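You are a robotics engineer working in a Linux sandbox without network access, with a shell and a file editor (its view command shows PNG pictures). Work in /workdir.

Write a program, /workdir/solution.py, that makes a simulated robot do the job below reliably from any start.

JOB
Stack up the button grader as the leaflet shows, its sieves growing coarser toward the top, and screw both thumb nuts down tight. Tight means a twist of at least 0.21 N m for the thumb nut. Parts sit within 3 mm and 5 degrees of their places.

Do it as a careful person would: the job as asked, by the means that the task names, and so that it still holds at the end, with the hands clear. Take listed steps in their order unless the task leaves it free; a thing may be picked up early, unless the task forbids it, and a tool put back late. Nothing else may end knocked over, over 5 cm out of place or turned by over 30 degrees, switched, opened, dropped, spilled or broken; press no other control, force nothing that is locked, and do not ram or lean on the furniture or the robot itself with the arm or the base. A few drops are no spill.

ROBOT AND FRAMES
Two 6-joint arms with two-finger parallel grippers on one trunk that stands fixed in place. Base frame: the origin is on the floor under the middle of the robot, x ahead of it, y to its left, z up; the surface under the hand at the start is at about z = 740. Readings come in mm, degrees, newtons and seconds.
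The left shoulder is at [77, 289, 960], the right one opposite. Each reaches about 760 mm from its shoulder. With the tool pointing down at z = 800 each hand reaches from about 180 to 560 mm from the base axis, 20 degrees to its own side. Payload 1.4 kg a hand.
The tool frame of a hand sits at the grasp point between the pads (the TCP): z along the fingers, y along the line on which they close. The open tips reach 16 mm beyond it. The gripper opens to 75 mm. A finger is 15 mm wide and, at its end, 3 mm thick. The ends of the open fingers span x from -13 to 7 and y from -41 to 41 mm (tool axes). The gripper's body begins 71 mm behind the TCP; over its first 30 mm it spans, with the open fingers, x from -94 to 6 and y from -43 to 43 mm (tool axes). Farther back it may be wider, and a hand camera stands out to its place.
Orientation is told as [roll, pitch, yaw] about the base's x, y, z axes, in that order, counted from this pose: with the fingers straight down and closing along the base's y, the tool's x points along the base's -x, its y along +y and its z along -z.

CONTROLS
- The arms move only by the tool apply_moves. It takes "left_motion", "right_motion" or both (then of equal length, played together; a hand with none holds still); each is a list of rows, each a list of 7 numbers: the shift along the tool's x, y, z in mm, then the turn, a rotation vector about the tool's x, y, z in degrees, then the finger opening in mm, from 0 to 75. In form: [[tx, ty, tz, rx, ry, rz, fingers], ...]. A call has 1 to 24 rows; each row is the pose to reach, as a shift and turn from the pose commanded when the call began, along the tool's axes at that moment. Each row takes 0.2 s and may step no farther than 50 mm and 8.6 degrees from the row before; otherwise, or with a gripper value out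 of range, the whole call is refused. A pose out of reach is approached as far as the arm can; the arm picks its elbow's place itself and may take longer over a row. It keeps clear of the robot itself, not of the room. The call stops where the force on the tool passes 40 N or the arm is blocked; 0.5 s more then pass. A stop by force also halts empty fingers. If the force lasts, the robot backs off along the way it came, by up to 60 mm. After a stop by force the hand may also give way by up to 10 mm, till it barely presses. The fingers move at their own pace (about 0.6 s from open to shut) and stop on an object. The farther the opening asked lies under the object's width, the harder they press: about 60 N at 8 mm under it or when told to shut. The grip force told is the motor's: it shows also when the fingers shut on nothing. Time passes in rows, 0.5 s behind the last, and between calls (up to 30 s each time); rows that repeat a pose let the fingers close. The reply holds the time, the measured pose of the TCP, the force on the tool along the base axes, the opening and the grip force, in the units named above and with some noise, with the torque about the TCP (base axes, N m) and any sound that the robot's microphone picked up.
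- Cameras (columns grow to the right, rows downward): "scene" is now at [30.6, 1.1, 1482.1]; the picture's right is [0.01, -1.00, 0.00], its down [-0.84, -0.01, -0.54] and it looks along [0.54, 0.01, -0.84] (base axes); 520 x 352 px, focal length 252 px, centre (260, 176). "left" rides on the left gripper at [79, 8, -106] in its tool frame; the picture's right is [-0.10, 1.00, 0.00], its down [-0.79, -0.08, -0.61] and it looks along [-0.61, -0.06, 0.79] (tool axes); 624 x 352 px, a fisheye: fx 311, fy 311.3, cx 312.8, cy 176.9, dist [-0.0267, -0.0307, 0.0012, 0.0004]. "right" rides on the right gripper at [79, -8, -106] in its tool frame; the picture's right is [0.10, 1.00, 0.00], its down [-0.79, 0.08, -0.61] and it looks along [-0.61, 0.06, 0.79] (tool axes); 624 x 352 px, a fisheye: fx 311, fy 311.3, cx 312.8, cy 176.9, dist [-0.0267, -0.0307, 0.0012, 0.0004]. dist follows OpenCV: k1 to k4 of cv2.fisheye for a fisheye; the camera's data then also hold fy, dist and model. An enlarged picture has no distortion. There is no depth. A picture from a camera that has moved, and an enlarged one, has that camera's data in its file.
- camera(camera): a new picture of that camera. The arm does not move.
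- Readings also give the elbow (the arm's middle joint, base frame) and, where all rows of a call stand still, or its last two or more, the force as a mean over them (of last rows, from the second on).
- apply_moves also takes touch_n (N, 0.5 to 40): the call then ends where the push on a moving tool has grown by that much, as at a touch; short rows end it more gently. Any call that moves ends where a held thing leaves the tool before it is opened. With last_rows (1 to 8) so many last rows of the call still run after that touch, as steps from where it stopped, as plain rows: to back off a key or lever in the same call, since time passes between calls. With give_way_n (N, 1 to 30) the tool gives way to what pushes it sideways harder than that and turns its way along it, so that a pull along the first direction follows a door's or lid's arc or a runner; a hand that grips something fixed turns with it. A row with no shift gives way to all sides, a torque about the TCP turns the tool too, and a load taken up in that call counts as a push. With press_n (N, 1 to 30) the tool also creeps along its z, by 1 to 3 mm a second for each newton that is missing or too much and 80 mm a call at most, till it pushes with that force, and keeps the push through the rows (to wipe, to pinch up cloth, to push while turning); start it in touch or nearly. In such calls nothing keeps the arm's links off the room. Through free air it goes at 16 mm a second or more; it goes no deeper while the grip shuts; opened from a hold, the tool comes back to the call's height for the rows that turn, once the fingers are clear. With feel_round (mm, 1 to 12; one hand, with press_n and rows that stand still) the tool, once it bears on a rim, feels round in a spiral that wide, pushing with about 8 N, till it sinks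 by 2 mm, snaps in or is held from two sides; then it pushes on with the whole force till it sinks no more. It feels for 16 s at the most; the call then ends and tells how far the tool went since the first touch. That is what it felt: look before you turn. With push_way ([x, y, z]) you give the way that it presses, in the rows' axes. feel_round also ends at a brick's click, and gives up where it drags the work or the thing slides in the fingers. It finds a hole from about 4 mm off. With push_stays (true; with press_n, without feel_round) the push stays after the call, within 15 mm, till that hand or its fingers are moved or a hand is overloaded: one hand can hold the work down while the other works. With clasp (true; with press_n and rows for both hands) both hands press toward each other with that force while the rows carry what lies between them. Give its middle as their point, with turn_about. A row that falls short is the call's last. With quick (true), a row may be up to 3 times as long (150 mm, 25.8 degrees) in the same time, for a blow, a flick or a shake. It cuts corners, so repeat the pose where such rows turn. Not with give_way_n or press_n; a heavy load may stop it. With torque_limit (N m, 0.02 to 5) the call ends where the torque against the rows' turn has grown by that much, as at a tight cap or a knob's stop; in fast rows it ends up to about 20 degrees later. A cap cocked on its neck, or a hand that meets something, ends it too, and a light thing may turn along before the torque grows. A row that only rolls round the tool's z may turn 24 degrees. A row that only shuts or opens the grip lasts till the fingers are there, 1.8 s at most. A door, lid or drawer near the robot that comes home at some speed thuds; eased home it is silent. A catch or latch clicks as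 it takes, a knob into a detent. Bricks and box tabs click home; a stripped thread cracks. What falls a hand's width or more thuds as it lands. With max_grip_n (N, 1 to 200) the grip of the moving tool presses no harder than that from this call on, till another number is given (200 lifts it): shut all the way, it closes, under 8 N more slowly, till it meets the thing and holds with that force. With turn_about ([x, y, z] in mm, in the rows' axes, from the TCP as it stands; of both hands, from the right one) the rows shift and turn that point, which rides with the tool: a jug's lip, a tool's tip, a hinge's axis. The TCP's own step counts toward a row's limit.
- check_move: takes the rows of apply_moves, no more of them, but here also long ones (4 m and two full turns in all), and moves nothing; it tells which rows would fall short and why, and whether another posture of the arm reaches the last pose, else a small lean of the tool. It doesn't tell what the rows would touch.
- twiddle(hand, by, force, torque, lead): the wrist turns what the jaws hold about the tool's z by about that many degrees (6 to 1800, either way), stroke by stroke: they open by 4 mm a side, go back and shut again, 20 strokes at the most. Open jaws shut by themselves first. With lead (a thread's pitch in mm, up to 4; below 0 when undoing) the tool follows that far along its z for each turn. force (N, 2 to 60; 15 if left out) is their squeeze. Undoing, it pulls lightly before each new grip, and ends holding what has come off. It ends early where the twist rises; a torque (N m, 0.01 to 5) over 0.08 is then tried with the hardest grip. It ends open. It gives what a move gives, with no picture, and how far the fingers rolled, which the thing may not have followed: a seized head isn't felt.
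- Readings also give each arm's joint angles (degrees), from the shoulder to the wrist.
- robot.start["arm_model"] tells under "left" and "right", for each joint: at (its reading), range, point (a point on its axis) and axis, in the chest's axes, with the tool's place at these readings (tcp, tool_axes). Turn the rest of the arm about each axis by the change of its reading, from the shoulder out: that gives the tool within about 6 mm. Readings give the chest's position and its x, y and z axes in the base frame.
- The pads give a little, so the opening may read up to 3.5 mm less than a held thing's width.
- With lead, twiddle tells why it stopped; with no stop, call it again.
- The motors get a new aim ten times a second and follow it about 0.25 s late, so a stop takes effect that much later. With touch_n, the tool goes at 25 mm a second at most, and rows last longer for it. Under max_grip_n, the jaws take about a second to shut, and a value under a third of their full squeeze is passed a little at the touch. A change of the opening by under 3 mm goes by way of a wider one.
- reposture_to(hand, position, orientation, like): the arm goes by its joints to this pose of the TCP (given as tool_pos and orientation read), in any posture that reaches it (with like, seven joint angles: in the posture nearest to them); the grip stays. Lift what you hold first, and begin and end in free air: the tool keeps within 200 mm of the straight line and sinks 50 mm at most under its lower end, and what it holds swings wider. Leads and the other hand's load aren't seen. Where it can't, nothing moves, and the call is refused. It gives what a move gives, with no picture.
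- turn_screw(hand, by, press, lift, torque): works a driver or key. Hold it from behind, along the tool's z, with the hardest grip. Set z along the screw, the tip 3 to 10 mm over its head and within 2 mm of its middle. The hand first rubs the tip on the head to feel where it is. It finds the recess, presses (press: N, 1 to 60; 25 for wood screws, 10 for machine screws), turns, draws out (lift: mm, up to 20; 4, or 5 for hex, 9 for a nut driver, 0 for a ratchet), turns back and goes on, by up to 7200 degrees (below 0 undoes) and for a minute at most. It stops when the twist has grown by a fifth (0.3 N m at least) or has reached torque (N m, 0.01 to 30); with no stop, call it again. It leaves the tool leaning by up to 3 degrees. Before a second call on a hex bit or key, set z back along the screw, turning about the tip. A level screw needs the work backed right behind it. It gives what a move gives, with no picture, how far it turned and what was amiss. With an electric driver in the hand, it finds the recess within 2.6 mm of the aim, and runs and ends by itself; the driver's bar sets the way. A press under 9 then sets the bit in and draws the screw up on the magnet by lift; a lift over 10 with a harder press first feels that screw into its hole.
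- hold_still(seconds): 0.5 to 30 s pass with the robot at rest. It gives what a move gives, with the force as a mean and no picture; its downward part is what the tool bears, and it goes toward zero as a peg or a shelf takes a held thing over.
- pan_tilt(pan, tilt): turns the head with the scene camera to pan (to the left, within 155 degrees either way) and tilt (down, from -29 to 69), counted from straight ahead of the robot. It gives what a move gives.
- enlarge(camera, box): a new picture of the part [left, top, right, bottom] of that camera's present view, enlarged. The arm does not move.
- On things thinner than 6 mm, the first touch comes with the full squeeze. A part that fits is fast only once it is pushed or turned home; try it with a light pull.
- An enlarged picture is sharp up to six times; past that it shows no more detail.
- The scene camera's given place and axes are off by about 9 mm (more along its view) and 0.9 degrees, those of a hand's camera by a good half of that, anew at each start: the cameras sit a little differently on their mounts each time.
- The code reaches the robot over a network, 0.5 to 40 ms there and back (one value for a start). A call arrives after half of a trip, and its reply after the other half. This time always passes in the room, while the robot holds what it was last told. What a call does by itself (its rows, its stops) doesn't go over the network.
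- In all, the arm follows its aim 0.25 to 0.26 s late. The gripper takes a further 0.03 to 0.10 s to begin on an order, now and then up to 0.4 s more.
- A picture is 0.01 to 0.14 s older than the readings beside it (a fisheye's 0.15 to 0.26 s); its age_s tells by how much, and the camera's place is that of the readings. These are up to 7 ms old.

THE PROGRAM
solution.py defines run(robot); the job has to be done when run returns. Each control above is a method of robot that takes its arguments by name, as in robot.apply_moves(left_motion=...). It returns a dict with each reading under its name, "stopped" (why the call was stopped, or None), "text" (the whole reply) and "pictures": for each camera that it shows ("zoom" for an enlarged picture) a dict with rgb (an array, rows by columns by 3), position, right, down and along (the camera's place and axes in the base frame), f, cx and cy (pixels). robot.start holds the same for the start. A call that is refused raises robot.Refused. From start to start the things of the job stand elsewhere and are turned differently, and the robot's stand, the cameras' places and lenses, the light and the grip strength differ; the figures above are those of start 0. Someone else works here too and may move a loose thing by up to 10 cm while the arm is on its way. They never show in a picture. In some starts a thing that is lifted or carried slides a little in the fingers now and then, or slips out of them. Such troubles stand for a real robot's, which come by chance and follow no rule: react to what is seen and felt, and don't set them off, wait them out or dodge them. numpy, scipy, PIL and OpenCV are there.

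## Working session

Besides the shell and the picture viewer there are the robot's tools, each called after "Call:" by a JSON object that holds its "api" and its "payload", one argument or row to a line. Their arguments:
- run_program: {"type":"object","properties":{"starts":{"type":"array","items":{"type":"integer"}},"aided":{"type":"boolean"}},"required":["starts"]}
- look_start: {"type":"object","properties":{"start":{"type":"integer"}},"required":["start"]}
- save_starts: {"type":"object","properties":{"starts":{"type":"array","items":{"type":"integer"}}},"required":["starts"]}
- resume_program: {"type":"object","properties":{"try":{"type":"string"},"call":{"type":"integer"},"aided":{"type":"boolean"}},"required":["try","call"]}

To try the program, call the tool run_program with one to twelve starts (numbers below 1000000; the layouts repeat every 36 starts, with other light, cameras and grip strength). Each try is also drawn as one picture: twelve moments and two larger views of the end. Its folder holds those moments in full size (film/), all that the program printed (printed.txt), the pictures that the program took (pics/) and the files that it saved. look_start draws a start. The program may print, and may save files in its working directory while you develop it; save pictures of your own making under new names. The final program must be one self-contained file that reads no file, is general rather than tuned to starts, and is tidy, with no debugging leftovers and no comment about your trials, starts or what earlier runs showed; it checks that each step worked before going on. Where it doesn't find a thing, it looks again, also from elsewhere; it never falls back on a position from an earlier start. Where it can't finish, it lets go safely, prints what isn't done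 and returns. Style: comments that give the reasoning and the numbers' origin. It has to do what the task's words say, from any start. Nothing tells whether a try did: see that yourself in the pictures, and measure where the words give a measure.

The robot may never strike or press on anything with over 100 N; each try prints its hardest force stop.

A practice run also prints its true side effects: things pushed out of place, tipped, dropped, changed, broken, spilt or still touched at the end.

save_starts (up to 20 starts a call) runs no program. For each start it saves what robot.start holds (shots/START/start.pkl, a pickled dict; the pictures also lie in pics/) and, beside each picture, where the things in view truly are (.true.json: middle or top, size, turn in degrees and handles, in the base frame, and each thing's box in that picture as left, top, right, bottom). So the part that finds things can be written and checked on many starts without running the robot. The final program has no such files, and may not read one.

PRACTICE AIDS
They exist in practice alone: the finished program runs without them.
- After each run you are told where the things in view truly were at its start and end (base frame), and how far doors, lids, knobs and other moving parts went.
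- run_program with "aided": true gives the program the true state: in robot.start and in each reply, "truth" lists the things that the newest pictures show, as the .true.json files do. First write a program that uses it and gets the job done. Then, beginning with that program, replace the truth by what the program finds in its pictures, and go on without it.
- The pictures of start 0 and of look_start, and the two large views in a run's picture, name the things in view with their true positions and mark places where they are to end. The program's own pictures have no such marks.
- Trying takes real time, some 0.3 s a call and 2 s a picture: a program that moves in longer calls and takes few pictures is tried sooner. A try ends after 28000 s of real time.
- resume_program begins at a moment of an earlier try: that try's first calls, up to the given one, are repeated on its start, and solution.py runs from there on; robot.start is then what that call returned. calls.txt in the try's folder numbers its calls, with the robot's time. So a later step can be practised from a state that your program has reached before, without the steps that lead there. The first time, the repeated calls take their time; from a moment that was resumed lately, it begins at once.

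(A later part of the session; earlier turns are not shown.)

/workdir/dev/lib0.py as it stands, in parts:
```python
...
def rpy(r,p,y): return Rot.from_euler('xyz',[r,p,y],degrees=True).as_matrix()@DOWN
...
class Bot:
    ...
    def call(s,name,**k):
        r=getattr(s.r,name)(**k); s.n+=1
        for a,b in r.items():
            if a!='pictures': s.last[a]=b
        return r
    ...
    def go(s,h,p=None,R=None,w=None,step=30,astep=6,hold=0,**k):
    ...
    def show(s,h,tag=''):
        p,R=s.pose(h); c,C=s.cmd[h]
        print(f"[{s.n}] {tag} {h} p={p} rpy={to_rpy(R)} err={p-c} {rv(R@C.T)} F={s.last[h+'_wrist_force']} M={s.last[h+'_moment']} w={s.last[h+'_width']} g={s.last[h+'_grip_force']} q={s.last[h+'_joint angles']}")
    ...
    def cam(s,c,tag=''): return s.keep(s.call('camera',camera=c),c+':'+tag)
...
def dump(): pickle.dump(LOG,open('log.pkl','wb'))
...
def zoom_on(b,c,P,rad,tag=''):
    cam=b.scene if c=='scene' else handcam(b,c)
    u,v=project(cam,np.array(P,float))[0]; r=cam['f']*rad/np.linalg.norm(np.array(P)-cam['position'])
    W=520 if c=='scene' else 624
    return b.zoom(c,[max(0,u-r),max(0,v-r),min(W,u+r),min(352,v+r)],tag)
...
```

Call:
{"api": "run_program", "payload": {
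  "starts": [0],
  "aided": true
}}

```text
start 0: the program ran to its end; ended at 58 s after 67 calls; force stops 0; side effects: none; picture: runs/004_start0/film.png
truly, at the start (base frame, mm): grader base middle [540.0, -43.0, 828.0], turned -92.0 degrees; catch pan middle [386.0, -253.0, 755.0], turned -108.0 degrees; pink sieve middle [660.0, 201.0, 755.0], turned -167.0 degrees; teal sieve middle [519.0, -233.0, 755.0], turned -93.0 degrees; orange sieve middle [380.0, 188.0, 755.0], turned -74.0 degrees; purple sieve middle [663.0, -231.0, 755.0], turned -104.0 degrees; grader lid middle [517.0, 128.0, 757.0], turned -101.0 degrees; clamp bar middle [435.0, -36.0, 746.0], turned -92.0 degrees; collar middle [346.0, -19.0, 745.0], turned -69.0 degrees; collar middle [386.0, 47.0, 745.0], turned -117.0 degrees; thumb nut middle [330.0, 65.0, 750.0], turned -8.0 degrees; thumb nut middle [360.0, -97.0, 750.0], turned 29.0 degrees; teal box left front ear middle [404.0, -371.0, 741.0], turned to -0.0 degrees (shut 90.0, open 0.0); teal box left side middle [493.0, -371.0, 741.0], turned to 0.0 degrees (shut 90.0, open 0.0); blue t-shirt middle [449.0, 410.0, 762.0], its own corners (two of the hem, then the upper outer ends) [[423.0, 426.0, 741.0], [466.0, 378.0, 776.0], [463.0, 330.0, 773.0], [413.0, 511.0, 746.0]], the middle of its top edge [552.0, 348.0, 744.0], 25% lying open; teal box inner wall middle [355.0, -500.0, 741.0], turned to -0.0 degrees (shut 90.0, open 0.0)
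truly, at the end (base frame, mm): grader base middle [540.0, -43.0, 828.0], turned -92.0 degrees; catch pan middle [386.0, -253.0, 755.0], turned -108.0 degrees; pink sieve middle [660.0, 201.0, 755.0], turned -167.0 degrees; teal sieve middle [519.0, -233.0, 755.0], turned -93.0 degrees; orange sieve middle [380.0, 188.0, 755.0], turned -74.0 degrees; purple sieve middle [663.0, -231.0, 755.0], turned -104.0 degrees; grader lid middle [517.0, 128.0, 757.0], turned -101.0 degrees; clamp bar middle [435.0, -36.0, 746.0], turned -92.0 degrees; collar middle [346.0, -19.0, 745.0], turned -69.0 degrees; collar middle [386.0, 47.0, 745.0], turned -117.0 degrees; thumb nut middle [330.0, 65.0, 750.0], turned -8.0 degrees; thumb nut middle [360.0, -97.0, 750.0], turned 29.0 degrees; blue t-shirt middle [449.0, 410.0, 762.0], its own corners (two of the hem, then the upper outer ends) [[423.0, 426.0, 741.0], [466.0, 378.0, 776.0], [463.0, 330.0, 773.0], [413.0, 511.0, 746.0]], the middle of its top edge [552.0, 348.0, 744.0], 25% lying open; folded pink t-shirt middle [687.0, 449.0, 750.0], turned -91.0 degrees; folded pink t-shirt middle [691.0, 456.0, 770.0], turned -89.0 degrees; teal box left front ear middle [404.0, -371.0, 741.0], turned to -0.0 degrees (shut 90.0, open 0.0)
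truly, parts that move: teal box left front ear turns from 90 (shut) to 0 (open) degrees: -0 at the start, -0 to -0 on the way, -0 at the end; teal box left side turns from 90 (shut) to 0 (open) degrees: 0 at the start, 0 to 0 on the way, 0 at the end; teal box inner wall turns from 90 (shut) to 0 (open) degrees: -0 at the start, -0 to -0 on the way, -0 at the end; teal box wall top turns from 90 (shut) to 0 (open) degrees: -0 at the start, -0 to -0 on the way, -0 at the end; teal box left back ear turns from 90 (shut) to 0 (open) degrees: 0 at the start, 0 to 0 on the way, 0 at the end; teal box front wall turns from 90 (shut) to 0 (open) degrees: -0 at the start, -0 to -0 on the way, -0 at the end; teal box left lid wing turns from 90 (shut) to 0 (open) degrees: 0 at the start, 0 to 0 on the way, 0 at the end
 12.9 24.2] err=[-12.86  -5.19   0.28] [ 1.44 -7.24 -5.2 ] F=[-4.4, -3.8, -0.7] M=[0.03, -0.13, -0.05] w=75.0 g=0.1 q=[41.5, 74.9, 0.0, 32.6, 85.5, 88.2, 16.9]
[37] clamp bar right p=[423.4 -46.5 854.2] rpy=[ 1.1 -4.4 -3.8] err=[-31.44  -9.7    2.3 ] [ 0.95 -4.43 -3.76] F=[3.9, 3.1, 1.0] M=[0.0, 0.09, 0.03] w=75.0 g=0.1 q=[32.2, 46.7, 0.0, 67.1, 62.0, 91.7, 35.9]
[39] clamp bar right p=[388.2 -46.5 851.1] rpy=[  1.2 -24.7  -4.7] err=[-29.22  -9.7   -1.19] [ 0.92 -4.74 -4.24] F=[2.6, 2.1, -0.1] M=[-0.02, 0.09, 0.02] w=75.0 g=0.3 q=[40.2, 26.6, 0.0, 101.9, 32.7, 106.3, 42.0]
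[41] grader base right p=[390.8 -55.6 931.7] rpy=[  1.4 -25.1  -5.3] err=[-36.32  -7.4   -6.62] [ 1.06 -5.16 -4.76] F=[0.2, 0.4, -1.5] M=[0.01, -0.06, -0.03] w=75.0 g=0.2 q=[39.1, 20.4, 0.0, 91.8, 48.4, 106.2, 41.3]
[43] grader base right p=[303.7 -51.  961. ] rpy=[  1.8 -35.3  -5.4] err=[-36.87  -0.8   -8.32] [ 1.27 -5.37 -4.42] F=[2.3, 2.0, 1.3] M=[0.05, 0.02, 0.03] w=75.0 g=0.1 q=[53.7, 2.6, 0.0, 108.6, 47.1, 118.7, 52.9]
[47] grader base right p=[484.4 -72.3 961.8] rpy=[ -1.  -17.   15.4] err=[-39.04 -19.01  17.51] [ 1.2  -6.97 -4.83] F=[-6.4, -3.2, -2.8] M=[0.01, -0.09, -0.05] w=75.0 g=0.1 q=[28.7, 46.1, 0.0, 43.5, 74.0, 94.9, 12.8]
[50] thumb nut right p=[267.3 -93.5 844.2] rpy=[ -3.4 -42.8  48.3] err=[-24.84 -47.46  35.54] [ -3.17  -0.98 -24.05] F=[-0.8, 0.5, 1.0] M=[-0.06, 0.02, -0.1] w=75.0 g=0.0 q=[46.2, -9.8, 0.0, 155.9, -8.9, 92.0, -1.5]
[58] grader lid left p=[518.6 128.3 869.9] rpy=[ -0.7 -10.6  -0.2] err=[ 0.45 -0.5   5.17] [-0.69 -0.6  -0.33] F=[-6.0, 3.6, -0.8] M=[-0.05, -0.01, 0.04] w=74.8 g=0.1 q=[19.8, 54.8, 0.0, 48.5, 66.5, 92.8, 19.3]
[60] grader lid left p=[467.1 129.9 842.8] rpy=[  0.2 -33.8  -0.3] err=[-0.64  1.1  -6.31] [ 0.17  1.2  -0.19] F=[3.0, -2.7, -1.1] M=[-0.01, 0.03, -0.09] w=74.8 g=0.0 q=[25.9, 25.8, 0.0, 108.6, 14.5, 104.2, 21.8]
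[62] orange sieve left p=[447.2 182.9 851.2] rpy=[ 0.4 14.5  0.1] err=[ 0.88 -5.9   4.66] [ 0.39 -5.5  -0.02] F=[-6.2, -0.2, 0.2] M=[0.04, -0.04, 0.03] w=74.8 g=0.0 q=[14.1, 61.6, 0.0, 45.1, 87.5, 86.9, 13.7]
[64] orange sieve left p=[375.6 183.4 836.7] rpy=[ -0.4 -23.6  -0.1] err=[ 1.53 -4.6  -8.33] [-0.37 -3.6  -0.25] F=[3.5, -0.7, -0.5] M=[-0.05, 0.02, -0.02] w=74.8 g=0.1 q=[21.8, 12.1, 0.0, 126.2, 19.4, 98.2, 19.9]
[66] pink sieve left p=[515.5 199.2 868.5] rpy=[ -0.3 -44.1   0.2] err=[-6.81 -5.8   5.86] [-0.22 -4.1  -0.  ] F=[-3.9, 0.8, 0.7] M=[-0.03, 0.06, -0.01] w=74.8 g=0.1 q=[15.1, 22.1, 0.0, 113.3, 1.5, 100.3, 11.1]
```

```bash
cd /workdir; cat > dev/mont.py <<'EOF'
import pickle,cv2,numpy as np,sys
def mont(ims,cols,out,size=None,labels=None):
    if size: ims=[cv2.resize(i,None,fx=size/max(i.shape[:2]),fy=size/max(i.shape[:2]),interpolation=cv2.INTER_AREA) for i in ims]
    H=max(i.shape[0] for i in ims);W=max(i.shape[1] for i in ims)
    rows=(len(ims)+cols-1)//cols
    M=np.zeros((rows*H,cols*W,3),np.uint8)
    for k,i in enumerate(ims):
        r,c=divmod(k,cols); M[r*H:r*H+i.shape[0],c*W:c*W+i.shape[1]]=i
        if labels: cv2.putText(M,str(labels[k]),(c*W+4,r*H+16),0,.5,(0,255,255),1)
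    cv2.imwrite(out,M)
if __name__=='__main__':
    L=pickle.load(open(sys.argv[1]+'/log.pkl','rb'))
    idx=eval(sys.argv[2]); cols=int(sys.argv[3]); size=int(sys.argv[4]) if len(sys.argv)>4 else None
    mont([L[i]['pic']['rgb'][...,::-1] for i in idx],cols,'/workdir/pics/a.png',size,[f"{i} {L[i]['tag']}" for i in idx])
EOF
python3 dev/mont.py runs/004_start0 "range(12,24)" 4 450; cp pics/a.png pics/b.png;  python3 dev/mont.py runs/004_start0 "range(24,38)" 5 400
```

```text
(no output)
```

View /workdir/pics/b.png

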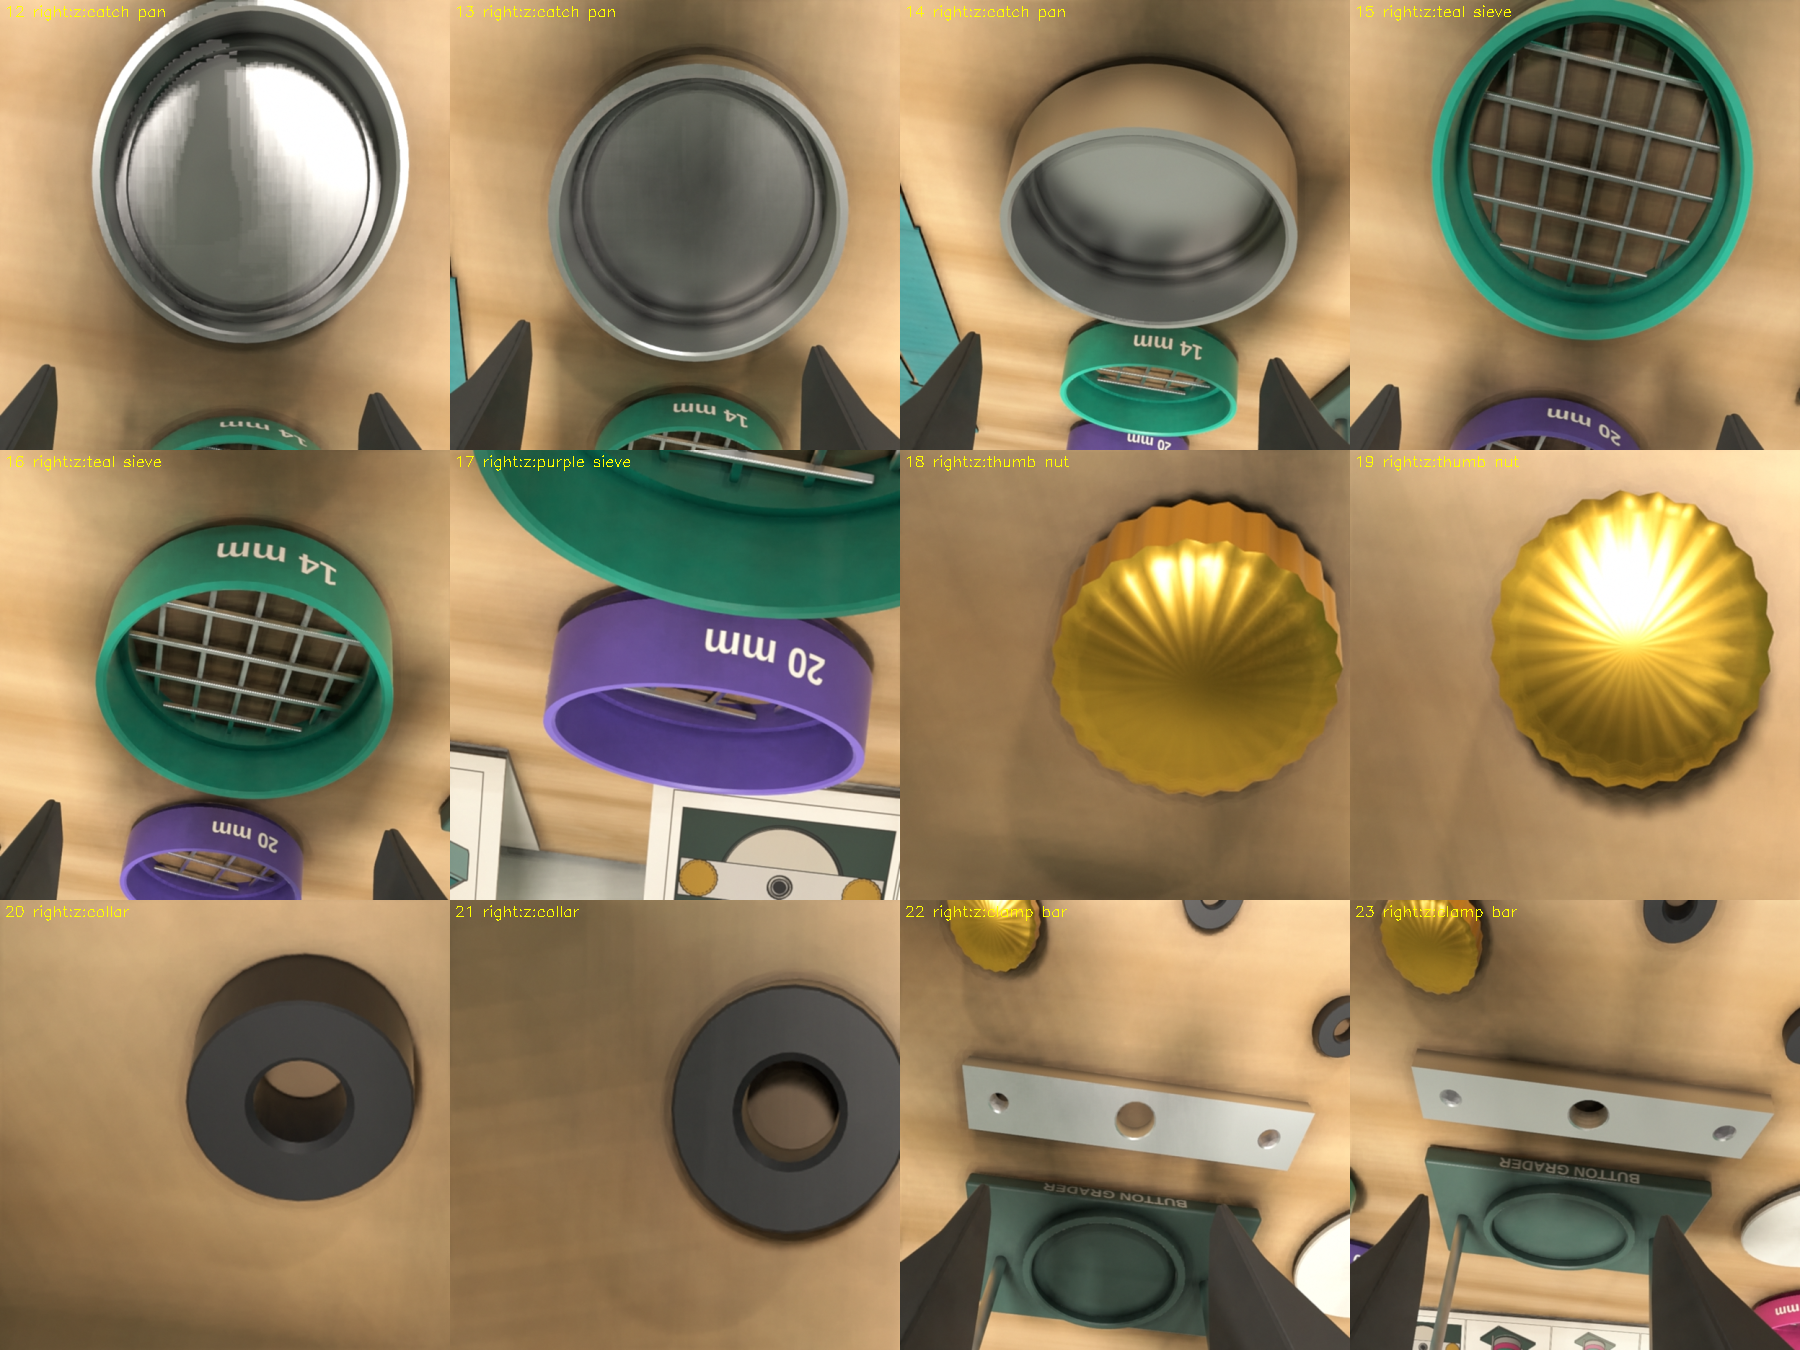

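View /workdir/pics/a.png

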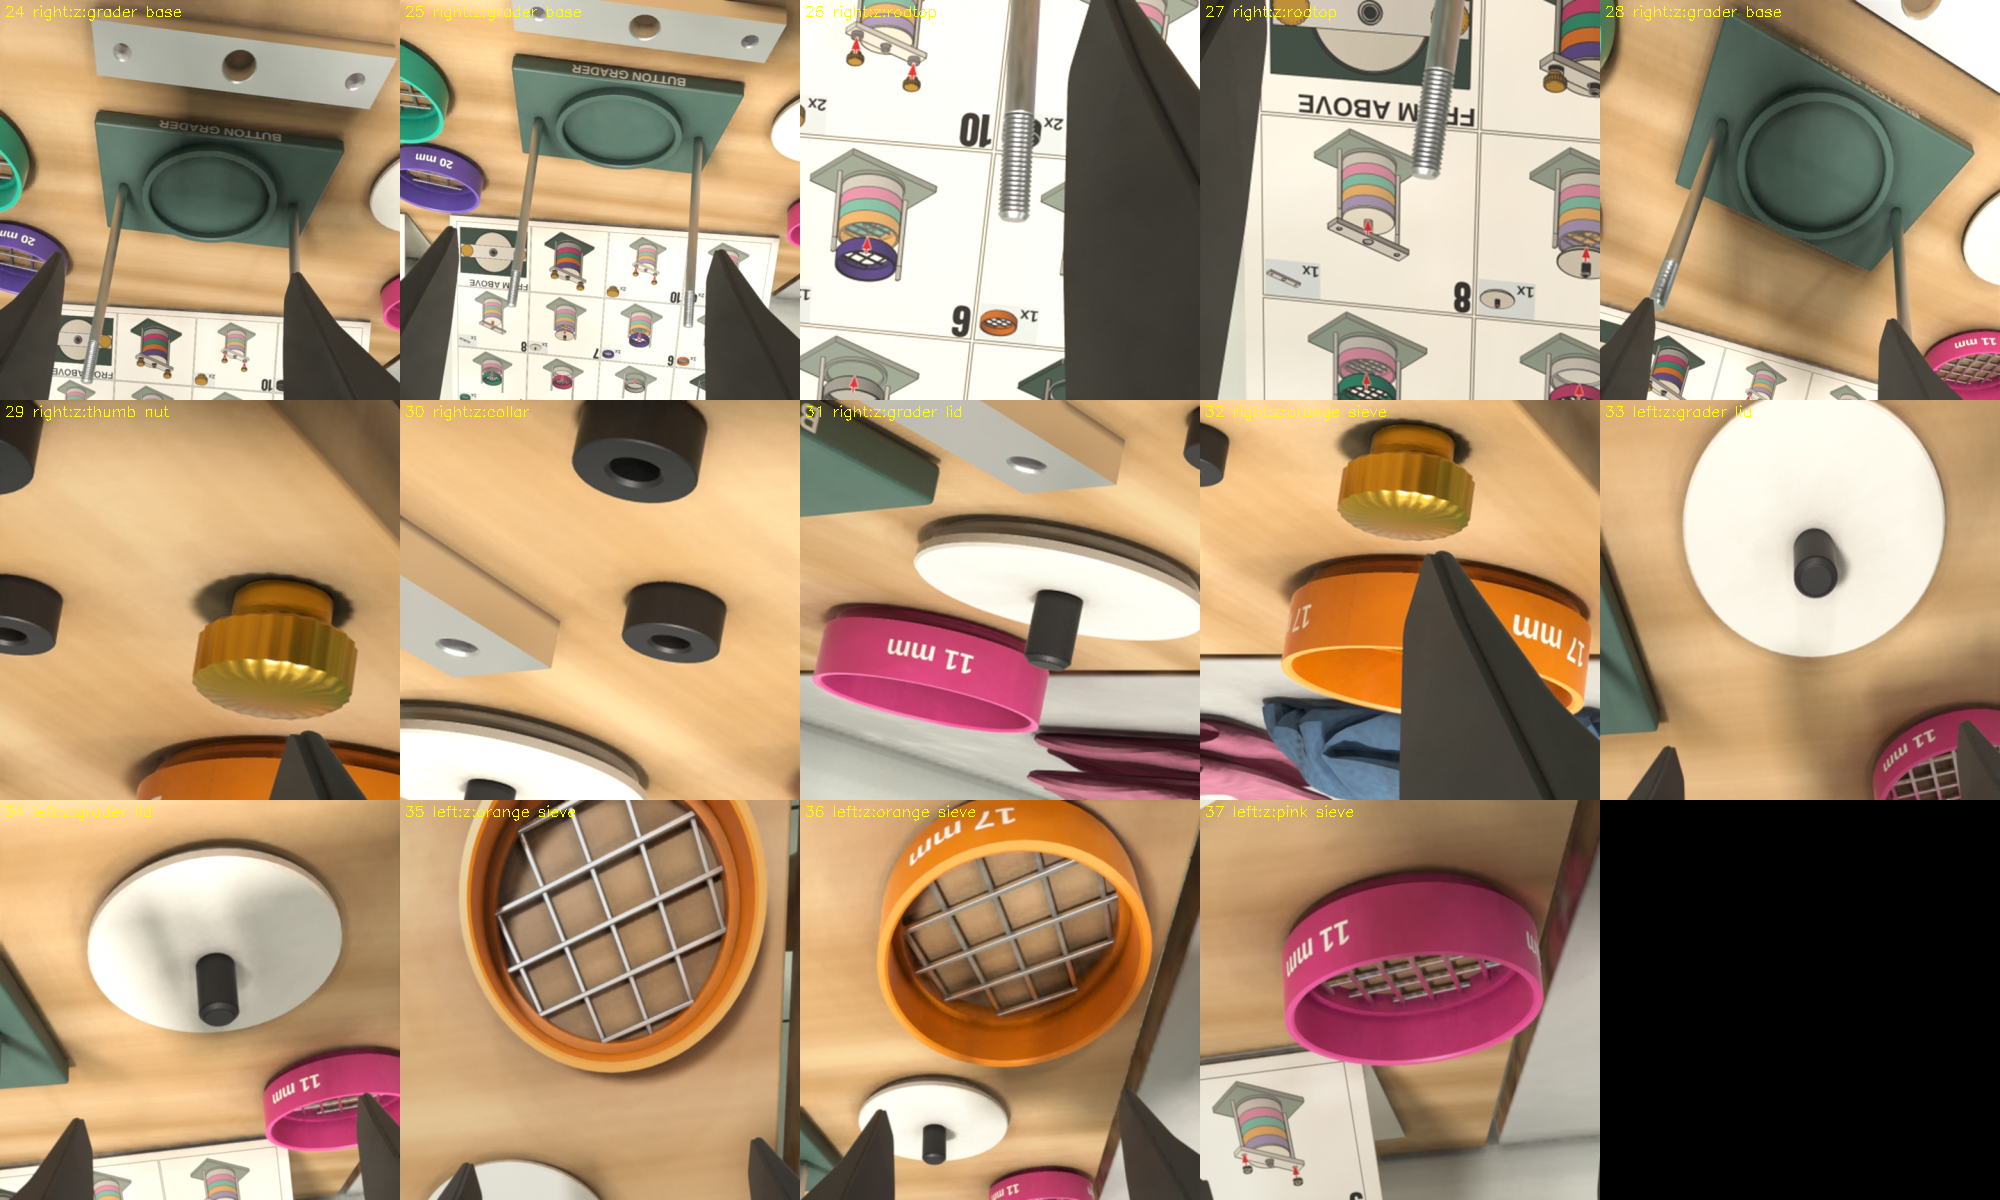

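```bash
cd /workdir/dev && cat > fit0.py <<'EOF'
import math, pickle
import numpy as np, cv2
from scipy.spatial.transform import Rotation as Rot
np.set_printoptions(precision=2,suppress=True,linewidth=170)
def pose(p=(0,0,0),R=None):
    T=np.eye(4); T[:3,3]=p
    if R is not None: T[:3,:3]=R
    return T
def rm(v): return cv2.Rodrigues(np.radians(np.asarray(v,float)))[0]
def rv(R): return Rot.from_matrix(R[:3,:3]).as_rotvec(degrees=True)
def inv(T): return pose(-T[:3,:3].T@T[:3,3],T[:3,:3].T)
def carry(T,P): return P@T[:3,:3].T+T[:3,3]
def nudge(x): return pose(x[:3],rm(x[3:6]))
class View:
    def __init__(s,pic):
        s.rgb=pic['rgb']; s.img=cv2.GaussianBlur(pic['rgb'].astype(np.float32),(0,0),.8)
        s.f=pic['f']; s.c=np.array([pic['cx']-.5,pic['cy']-.5])
        u,_,vt=np.linalg.svd(np.array([pic['right'],pic['down'],pic['along']]).T)
        s.T=pose(pic['position'],u@vt)
    def pix(s,X): return s.c+s.f*X[...,:2]/X[...,2:]
class Shape:
    def __init__(s): s.rings=[];s.walls=[];s.lines=[];s.tubes=[];s.boxes=[]
    def samples(s,eye,n=60):
        P=[];D=[];K=[]
        a=np.linspace(0,2*np.pi,n,endpoint=False); k=0
        for x,r,z in s.rings:
            P.append(np.c_[x+r*np.cos(a),r*np.sin(a),z+0*a]);D.append(np.c_[-np.sin(a),np.cos(a),0*a]);K.append(np.full(n,k));k+=1
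        lines=list(s.lines)
        for x,r,z0,z1 in s.walls:
            d=math.hypot(eye[0]-x,eye[1]); b=math.atan2(eye[1],eye[0]-x); c=math.acos(min(1,r/d))
            for e in (b-c,b+c): lines.append(([x+r*math.cos(e),r*math.sin(e),z0],[x+r*math.cos(e),r*math.sin(e),z1]))
        for p,q in lines:
            p=np.array(p,float);q=np.array(q,float);m=n//4;t=(np.arange(m)[:,None]+.5)/m
            P.append(p+t*(q-p));D.append(np.tile((q-p)/np.linalg.norm(q-p),(m,1)));K.append(np.full(m,k));k+=1
        return np.vstack(P),np.vstack(D),np.concatenate(K)
    def hides(s,P,eye,e=.25):
        d=eye-P; d=np.where(abs(d)<1e-9,1e-9,d); out=np.zeros(len(P),bool)
        for x,ri,ro,z0,z1 in s.tubes:
            a=(z0+e-P[:,2])/d[:,2];b=(z1-e-P[:,2])/d[:,2]
            t0=np.maximum(np.minimum(a,b),0);t1=np.minimum(np.maximum(a,b),1)
            q=P[:,:2]-[x,0];v=d[:,:2]
            tm=np.clip(-(q*v).sum(1)/(v*v).sum(1),t0,t1)
            r=lambda t:np.linalg.norm(q+t[:,None]*v,axis=1)
            out|=(t0<t1)&(r(tm)<ro-e)&(np.maximum(r(t0),r(t1))>ri+e)
        for lo,hi in s.boxes:
            a=(np.array(lo)+e-P)/d;b=(np.array(hi)-e-P)/d
            out|=np.maximum(np.minimum(a,b).max(1),0)<np.minimum(np.maximum(a,b).min(1),1)
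        return out
def profiles(v,uv,nrm,reach):
    t=np.arange(-reach-1,reach+1.01,.5,dtype=np.float32)
    xy=(uv[:,None,:]+t[None,:,None]*nrm[:,None,:]).astype(np.float32)
    c=cv2.remap(v.img,xy[...,0],xy[...,1],cv2.INTER_CUBIC,borderMode=cv2.BORDER_REPLICATE)
    return t[2:-2],np.linalg.norm(c[:,4:]-c[:,:-4],axis=2)/2
def measure(v,shape,T,reach,n=60):
    eye=inv(T)[:3,3];P,D,K=shape.samples(eye,n)
    uv=v.pix(carry(T,P));tg=v.pix(carry(T,P+.01*D))-uv
    tg/=np.linalg.norm(tg,axis=1)[:,None]+1e-12; nrm=np.c_[-tg[:,1],tg[:,0]]
    H,W=v.img.shape[:2]
    ok=~shape.hides(P,eye)&(uv>3).all(1)&(uv[:,0]<W-4)&(uv[:,1]<H-4)
    t,g=profiles(v,uv,nrm,reach)
    pk=(g[:,1:-1]>=g[:,:-2])&(g[:,1:-1]>g[:,2:])&(g[:,1:-1]>1.5)
    sc=pk*(g[:,1:-1]/(g[:,1:-1]+6))*np.exp(-.5*(t[1:-1]/(reach*.6))**2)
    j=sc.argmax(1);i=np.arange(len(j));a,b,c=g[i,j],g[i,j+1],g[i,j+2]
    off=t[j+1]+.25*(a-c)/np.minimum(a-2*b+c,-1e-6).clip(None,-1e-6)
    found=ok&(sc.max(1)>0)
    return dict(uv=uv,nrm=nrm,ok=ok,found=found,off=np.where(found,off,0),w=found*b/(b+6),K=K)
def fit(layout,x0,sigma,reaches=(14,10,7,5,3,2,2),n=60):
    x0=np.array(x0,float);x=x0.copy();sigma=np.array(sigma,float)
    def pts(x): return [v.pix(carry(T,s.samples(inv(T)[:3,3],n)[0])) for v,s,T in layout(x)]
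    for reach in reaches:
        M=[measure(v,s,T,reach,n) for v,s,T in layout(x)]
        nrm=np.vstack([m['nrm'] for m in M]);off=np.concatenate([m['off'] for m in M]);w=np.concatenate([m['w'] for m in M])
        u0=np.vstack(pts(x));J=[]
        for i in range(len(x)):
            y=x.copy();y[i]+=1e-3;J.append(((np.vstack(pts(y))-u0)*nrm).sum(1)*1e3)
        J=np.array(J).T;d=np.zeros(len(x))
        for k in (2,1,.6,.4,.3):
            r=off-J@d;W=w/(1+(r/max(.4,k*reach*.5))**2)**2/max(.5,reach*.25)**2
            A=J.T@(J*W[:,None])+np.diag(sigma**-2.)
            d=np.linalg.solve(A,J.T@(W*off)+(x0-x)/sigma**2)
        x+=d
    M=[measure(v,s,T,2,n) for v,s,T in layout(x)]
    return x,np.sqrt(np.diag(np.linalg.inv(A))),M
def coarse(v,shape,T,reach,scales=(1,)):
    k=max(1,int(reach/25)); sm=cv2.GaussianBlur(v.img,(0,0),k*.8)
    gx=cv2.Sobel(sm,-1,1,0)/8*k;gy=cv2.Sobel(sm,-1,0,1)/8*k
    m=measure(v,shape,T,2,40);ok=m['ok'];uv=m['uv'][ok];nr=m['nrm'][ok];best=(-1,)
    H,W=sm.shape[:2];sh=np.arange(-reach,reach+1,k);c=v.pix(T[:3,3])
    for sc in scales:
        S=np.zeros((len(sh),len(sh)))
        for (x,y),(a,b) in zip(c+(uv-c)*sc,nr):
            ix=np.ix_(np.clip(int(round(y))+sh,0,H-1),np.clip(int(round(x))+sh,0,W-1))
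            g=np.linalg.norm(gx[ix]*a+gy[ix]*b,axis=2)-np.linalg.norm(gx[ix]*b-gy[ix]*a,axis=2)
            g=np.maximum(g,0);S+=g/(g+5)
        j=np.unravel_index(S.argmax(),S.shape)
        if S.max()>best[0]: best=(S.max(),sh[j[1]],sh[j[0]],sc)
    z=T[2,3]/best[3];U=T.copy();U[:3,3]=np.r_[(c+best[1:3]-v.c)/v.f*z,z];return U
def draw(v,m,k=1):
    im=cv2.resize(v.rgb[...,::-1],None,fx=k,fy=k,interpolation=cv2.INTER_CUBIC)
    for u,o,f,d in zip(m['uv'],m['ok'],m['found'],m['off']):
        if o: cv2.circle(im,(int((u[0]+.5)*k*16-8),int((u[1]+.5)*k*16-8)),20,(0,255,0) if f and abs(d)<.8 else (0,0,255),-1,cv2.LINE_AA,4)
    return im
EOF
cat > geo.py <<'EOF'
from fit0 import *
from mont import mont
import sys
L=pickle.load(open('../runs/004_start0/log.pkl','rb'))
TR={}
for l in L:
    for t in l['truth']: TR[(t['name'],tuple(t['centre']))]=t
def sieve(p):
    s=Shape();s.rings=[(0,50,31),(0,p['ri'],31),(0,50,p['zs']),(0,p['rs'],0)];s.walls=[(0,50,p['zs'],31)]
    s.tubes=[(0,47,50,p['zs'],31),(0,0,p['rs'],0,p['zs'])];return s
def pan(p):
    s=Shape();s.rings=[(0,50,p['h']),(0,p['ri'],p['h']),(0,50,p['zs']),(0,p['rw'],p['h']-p['ch'])];s.walls=[(0,50,p['zs'],31)]
    s.tubes=[(0,46,50,p['zs'],30),(0,0,46,0,p['zs'])];return s
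def lid(p):
    s=Shape();s.rings=[(0,50,p['z1']),(0,50,p['z0']),(0,p['rk'],p['zk']),(0,p['rt'],p['h']),(0,p['rk'],p['z1'])];s.walls=[(0,p['rk'],p['z1'],p['zk'])]
    s.tubes=[(0,0,50,p['z0'],p['z1']),(0,0,p['rk'],0,p['zk'])];return s
def collar(p):
    s=Shape();s.rings=[(0,11,p['h']),(0,11,0),(0,p['rc'],p['h']),(0,p['ri'],p['zc']),(0,p['ri'],p['h']-p['zc'])];s.walls=[(0,11,0,p['h'])]
    s.tubes=[(0,p['ri'],11,1,9),(0,p['rc'],11,0,10)];return s
def nut(p):
    s=Shape();s.rings=[(0,p['r'],p['z1']),(0,p['r'],p['z0']),(0,p['rh'],0)];s.walls=[(0,p['r'],p['z0'],p['z1']),(0,p['rh'],0,p['z0'])]
    s.tubes=[(0,0,p['r'],p['z0'],p['z1']),(0,0,p['rh'],0,p['z0'])];return s
def rect(a,b,z): 
    c=[(a,b,z),(-a,b,z),(-a,-b,z),(a,-b,z)];return [(c[i],c[i-1]) for i in range(4)]
def bar(p):
    s=Shape();s.lines=rect(83,p['b'],12)+rect(83,p['b'],0);s.rings=[(0,p['rm'],12),(p['x'],p['rc'],12),(-p['x'],p['rc'],12)];s.boxes=[((-83,-16,0),(83,16,12))];return s
def base(p):
    s=Shape();s.lines=rect(85,p['b'],p['h'])+rect(85,p['b'],0);s.rings=[(0,p['ro'],p['zr']),(0,p['ri'],p['zr']),(0,p['ro'],p['h']),(0,p['ri'],p['h']),(p['x'],3.5,175),(-p['x'],3.5,175)]
    s.walls=[(x,p['r'],a,b) for x in (p['x'],-p['x']) for a,b in ((p['h'],80),(80,150))]
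    s.boxes=[((-85,-57,0),(85,57,p['h']))];s.tubes=[(0,p['ri'],p['ro'],p['h'],p['zr'])]+[(x,0,4,0,175) for x in (p['x'],-p['x'])];return s
JOBS=dict(sieve=(sieve,dict(ri=46.5,zs=5,rs=45),[(3,'teal'),(4,'orange'),(5,'purple'),(2,'pink'),(15,'teal'),(16,'teal'),(17,'purple'),(36,'orange'),(37,'pink'),(31,'pink'),(32,'orange')]),
 pan=(pan,dict(h=31,ri=47.5,zs=5,rw=46,ch=1.5),[(1,'pan'),(12,'pan'),(13,'pan'),(14,'pan')]),
 lid=(lid,dict(z1=9,z0=5,rk=7,zk=33,rt=5.5,h=35),[(6,'lid'),(31,'lid'),(33,'lid'),(34,'lid')]),
 collar=(collar,dict(h=10,rc=5.3,ri=4.4,zc=9),[(20,'collar',346),(21,'collar',346),(30,'collar',386),(30,'collar',346)]),
 nut=(nut,dict(r=15.6,z1=19.5,z0=9,rh=10),[(18,'nut',360),(19,'nut',360),(29,'nut',330),(32,'nut',330),(10,'nut',330),(11,'nut',360)]),
 bar=(bar,dict(b=16,rm=10,x=67,rc=5.3),[(7,'bar'),(22,'bar'),(23,'bar'),(24,'bar')]),
 base=(base,dict(b=57.5,h=12,ro=50,ri=45.5,zr=17,x=67,r=4),[(0,'base'),(24,'base'),(25,'base'),(28,'base'),(23,'base')]))
ims=[]
for job in sys.argv[1:]:
    mk,p0,vs=JOBS[job];keys=list(p0);V=[];T0=[]
    for i,nm,*xx in vs:
        v=View(L[i]['pic']);t=[t for (n,c),t in TR.items() if nm in n and 'box' not in n and 'shirt' not in n and (not xx or c[0]==xx[0])][0]
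        W=pose([*t['centre'][:2],740],rm([0,0,t['yaw']]));T=coarse(v,mk(p0),inv(v.T)@W,220 if i>11 else 60,(.9,.93,.96,1,1.04,1.08,1.12) if i>11 else (1,))
        x,sd,M=fit(lambda x:[(v,mk(p0),T@nudge(x))],np.zeros(6),[10]*3+[3]*3,(20,14,10,7,5,4))
        V.append(v);T0.append(T@nudge(x))
    k=len(keys)
    lay=lambda x:[(v,mk(dict(zip(keys,x))),T@nudge(x[k+6*j:k+6*j+6])) for j,(v,T) in enumerate(zip(V,T0))]
    x,sd,M=fit(lay,list(p0.values())+[0]*6*len(V),[1.5]*k+([10]*3+[3]*3)*len(V),(10,8,6,5,4,3,2,2))
    print(job,{a:f'{b:.2f}+-{c:.2f}' for a,b,c in zip(keys,x,sd)})
    ims+=[draw(v,m) for v,m in zip(V,M)]
mont(ims,5,'../pics/a.png',400)
EOF
python3 geo.py sieve pan lid
```

```text
sieve {'ri': '46.38+-0.02', 'zs': '5.73+-0.04', 'rs': '46.04+-0.06'}
pan {'h': '30.29+-1.04', 'ri': '47.46+-0.02', 'zs': '5.85+-1.04', 'rw': '45.81+-0.04', 'ch': '1.90+-0.20'}
lid {'z1': '9.09+-0.74', 'z0': '4.86+-0.74', 'rk': '7.80+-0.01', 'zk': '32.74+-0.74', 'rt': '5.96+-0.03', 'h': '35.17+-0.74'}
```

View /workdir/pics/a.png

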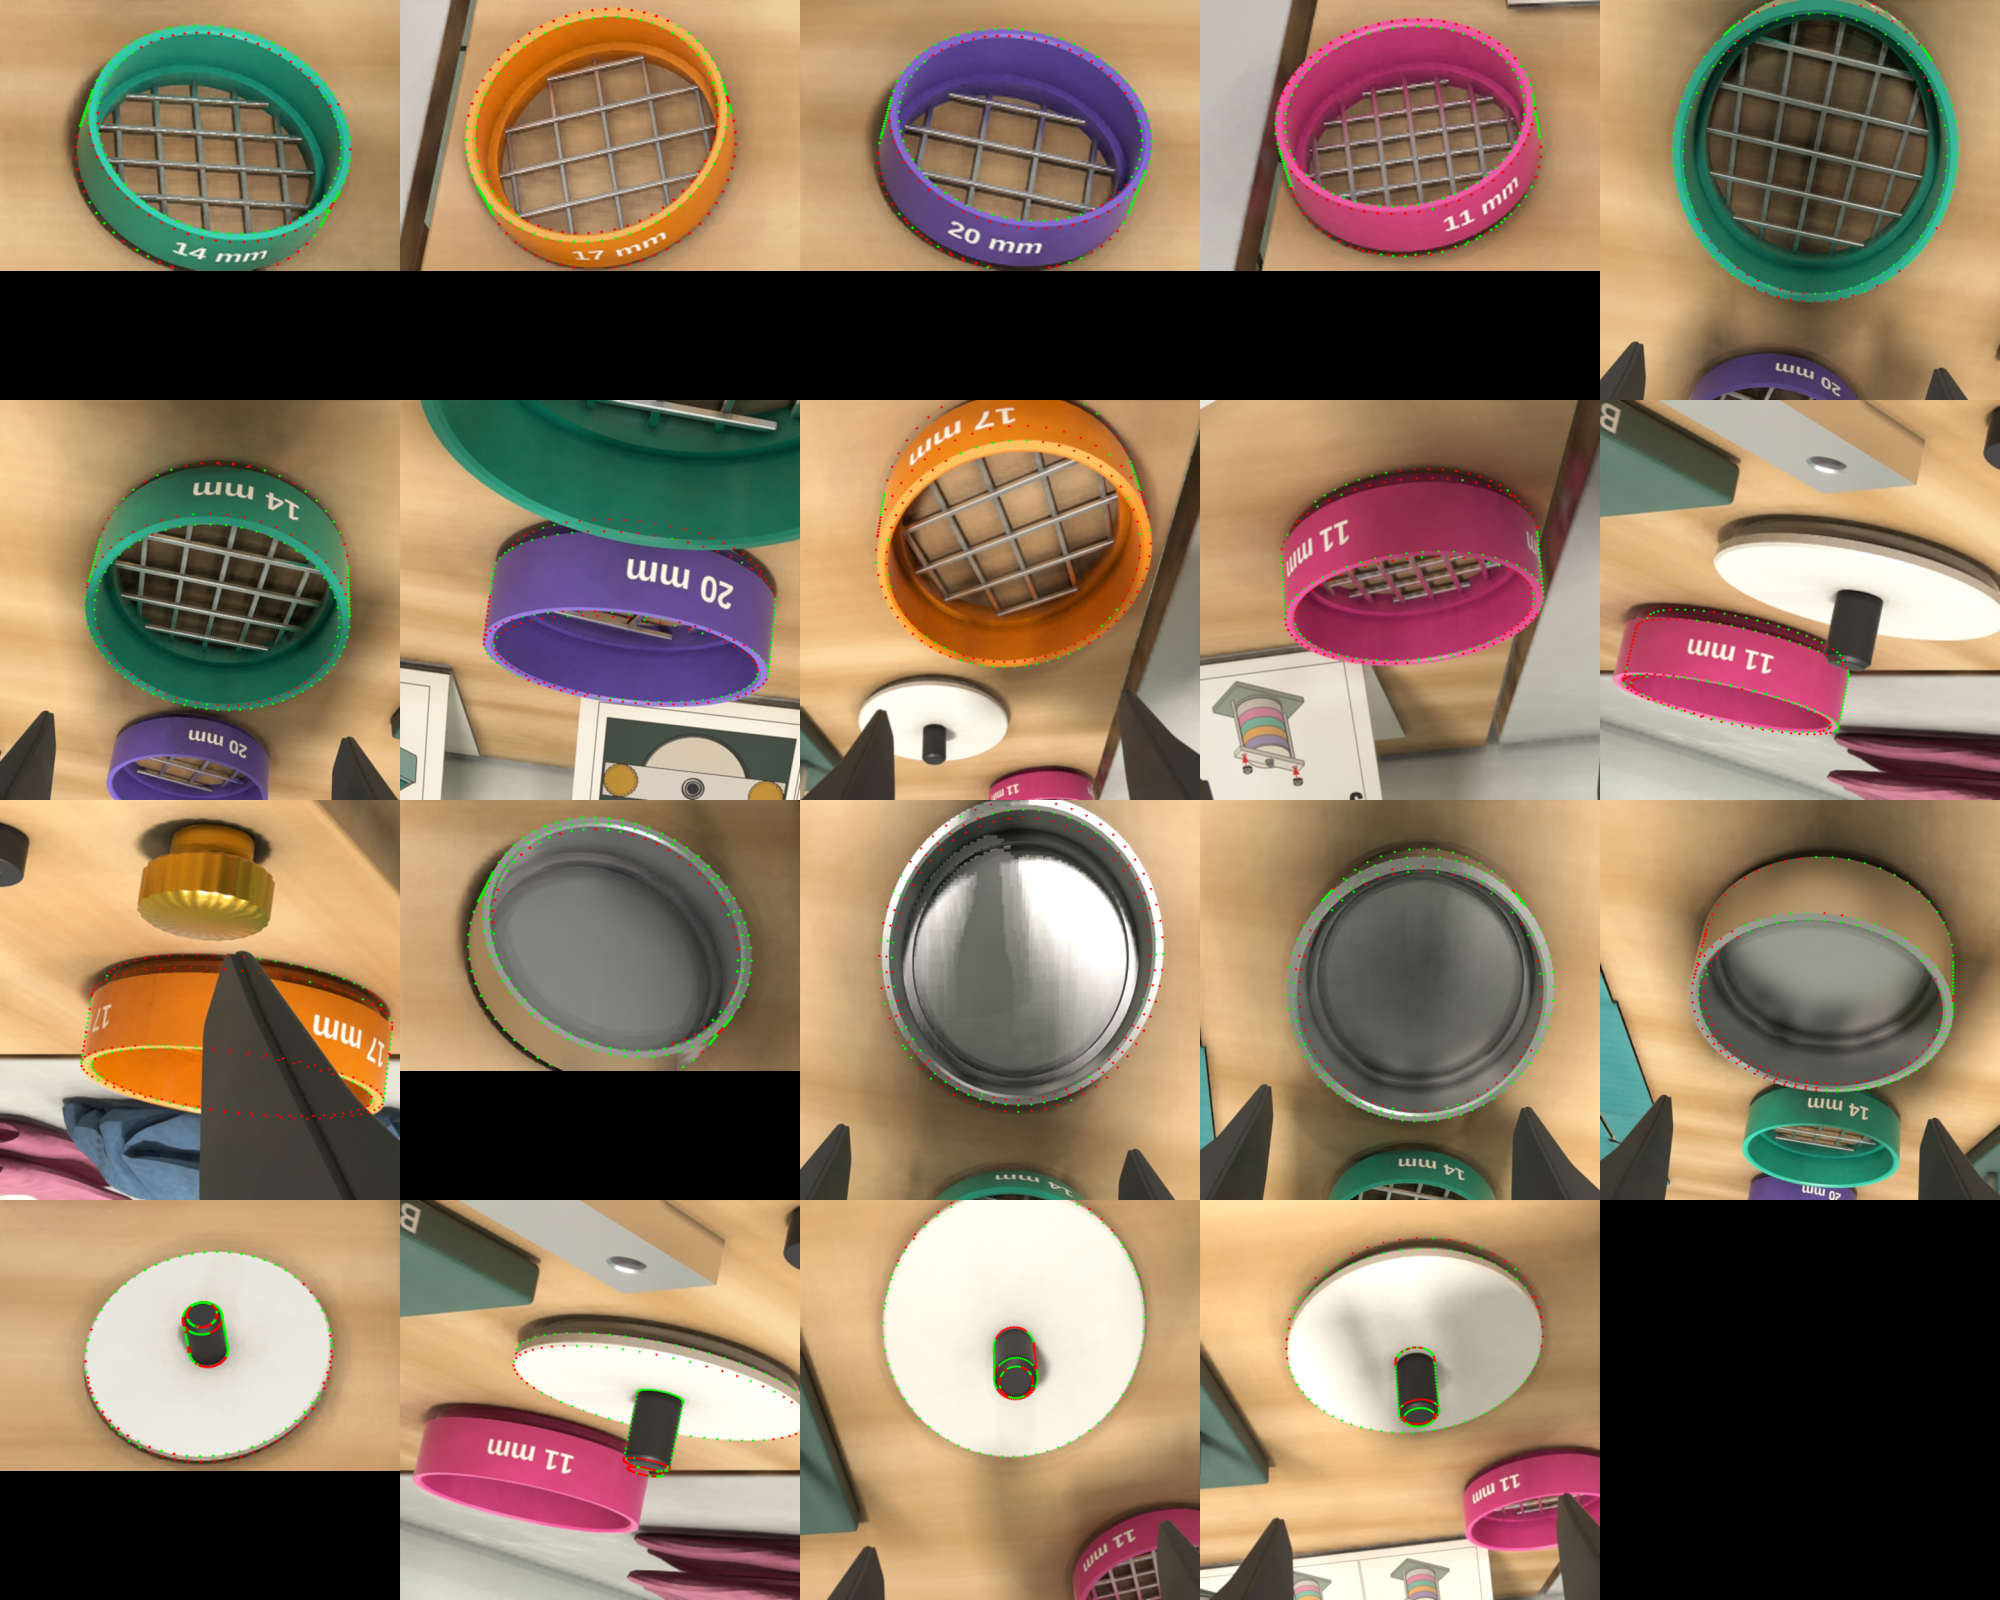

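```bash
cd /workdir/dev && cat >> lib0.py <<'EOF'
JI=[0,1,3,4,5,6]
class Kin:
    def __init__(s,m):
        s.ax=np.array(m['axis'])[JI]; s.ax/=np.linalg.norm(s.ax,axis=1)[:,None]; s.pt=np.array(m['point'])[JI]+[0,0,960]; s.q0=np.array(m['at'])[JI]
        s.rng=np.array(m['range'])[JI]; s.tcp=np.array(m['tcp'])+[0,0,960]; u,_,vt=np.linalg.svd(np.array(m['tool_axes']).T); s.R0=u@vt
    def fk(s,q,jac=False):
        R=np.eye(3);t=np.zeros(3);P=[];A=[]
        for a,p,d in zip(s.ax,s.pt,np.radians(q-s.q0)):
            P.append(R@p+t);A.append(R@a); r=cv2.Rodrigues(a*d)[0]; t=R@(p-r@p)+t;R=R@r
        p=R@s.tcp+t;R=R@s.R0
        if not jac: return p,R
        A=np.array(A); return p,R,np.vstack([np.radians(np.cross(A,p-np.array(P))).T,A.T])
    def ik(s,p,R,q,W=(1,1,1,1,1,1)):
        q=np.array(q,float)
        for i in range(40):
            a,B,J=s.fk(q,True); e=np.r_[p-a,rv(R@B.T)]
            d=np.linalg.solve(J.T@J+1e-4*np.eye(6),J.T@e); q+=d*min(1,15/(abs(d).max()+1e-9))
            if abs(d).max()<1e-4: break
        return q
def joints(b,h): return np.array(b.last[h+'_joint angles'])[JI]
EOF
cat > e3.py <<'EOF'
def run(robot):
    b=Bot(robot); b.scene=robot.start['pictures']['scene']
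    out=open('out.txt','w')
    try:
        h='right';K=Kin(robot.start['arm_model'][h])
        b.go('left',[280,350,980])
        b.go(h,[370,-100,930],rpy(0,0,0),hold=2)
        q0=K.ik(*b.cmd[h],joints(b,h))
        def rec(tag,qc):
            q=joints(b,h);p,R=b.pose(h);qi=K.ik(p,R,q)
            print(tag,'cmd',qc-q0,'q',q-q0,'ik',qi-q0,'dp',K.fk(q)[0]-p,'F',b.last[h+'_wrist_force'],b.last[h+'_moment'],file=out)
        rec('s',q0)
        for d in (1,1,1,2): b.call('hold_still',seconds=d); rec('hold',q0)
        for v in [.25*i for i in range(1,9)]+[2-.25*i for i in range(1,17)]+[-2+.5*i for i in range(1,5)]:
            qc=q0+v; b.go(h,*K.fk(qc)); rec('ramp',qc)
        for v in (3,0,-3,0,10,0,-10,0):
            qc=q0+v; b.go(h,*K.fk(qc)); rec('jump',qc); b.call('hold_still',seconds=1); rec('hold',qc)
        # drag the base by its right rod
        b.go(h,[440,-111,900],rpy(0,-45,0),w=75,hold=2); b.show(h)
        b.go(h,[538,-111,850],rpy(0,-45,0),hold=2,touch_n=15); b.show(h)
        b.cam(h,'rod'); zoom_on(b,h,b.pose(h)[0],50,'rod')
        b.go(h,w=0,hold=3); b.show(h)
        r=b.go(h,[538,-141,850],step=5,hold=2); b.show(h); print([t for t in b.call('camera',camera='scene')['truth'] if t['name']=='grader base'])
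        r=b.go(h,[538,-181,850],step=5,hold=2); b.show(h); print([t for t in b.call('camera',camera='scene')['truth'] if t['name']=='grader base'])
        r=b.go(h,[538,-181,880],step=5,hold=2); b.show(h); print([t for t in b.call('camera',camera='scene')['truth'] if t['name']=='grader base'])
        r=b.go(h,[538,-181,850],step=5,hold=2); b.show(h)
        b.go(h,w=75,hold=2); b.go(h,[440,-181,900]); b.go(h,[300,-300,980],rpy(0,0,0)); b.cam('scene')
    finally: dump(); out.close()
EOF
cat lib0.py e3.py > ../solution.py
```

```text
(no output)
```

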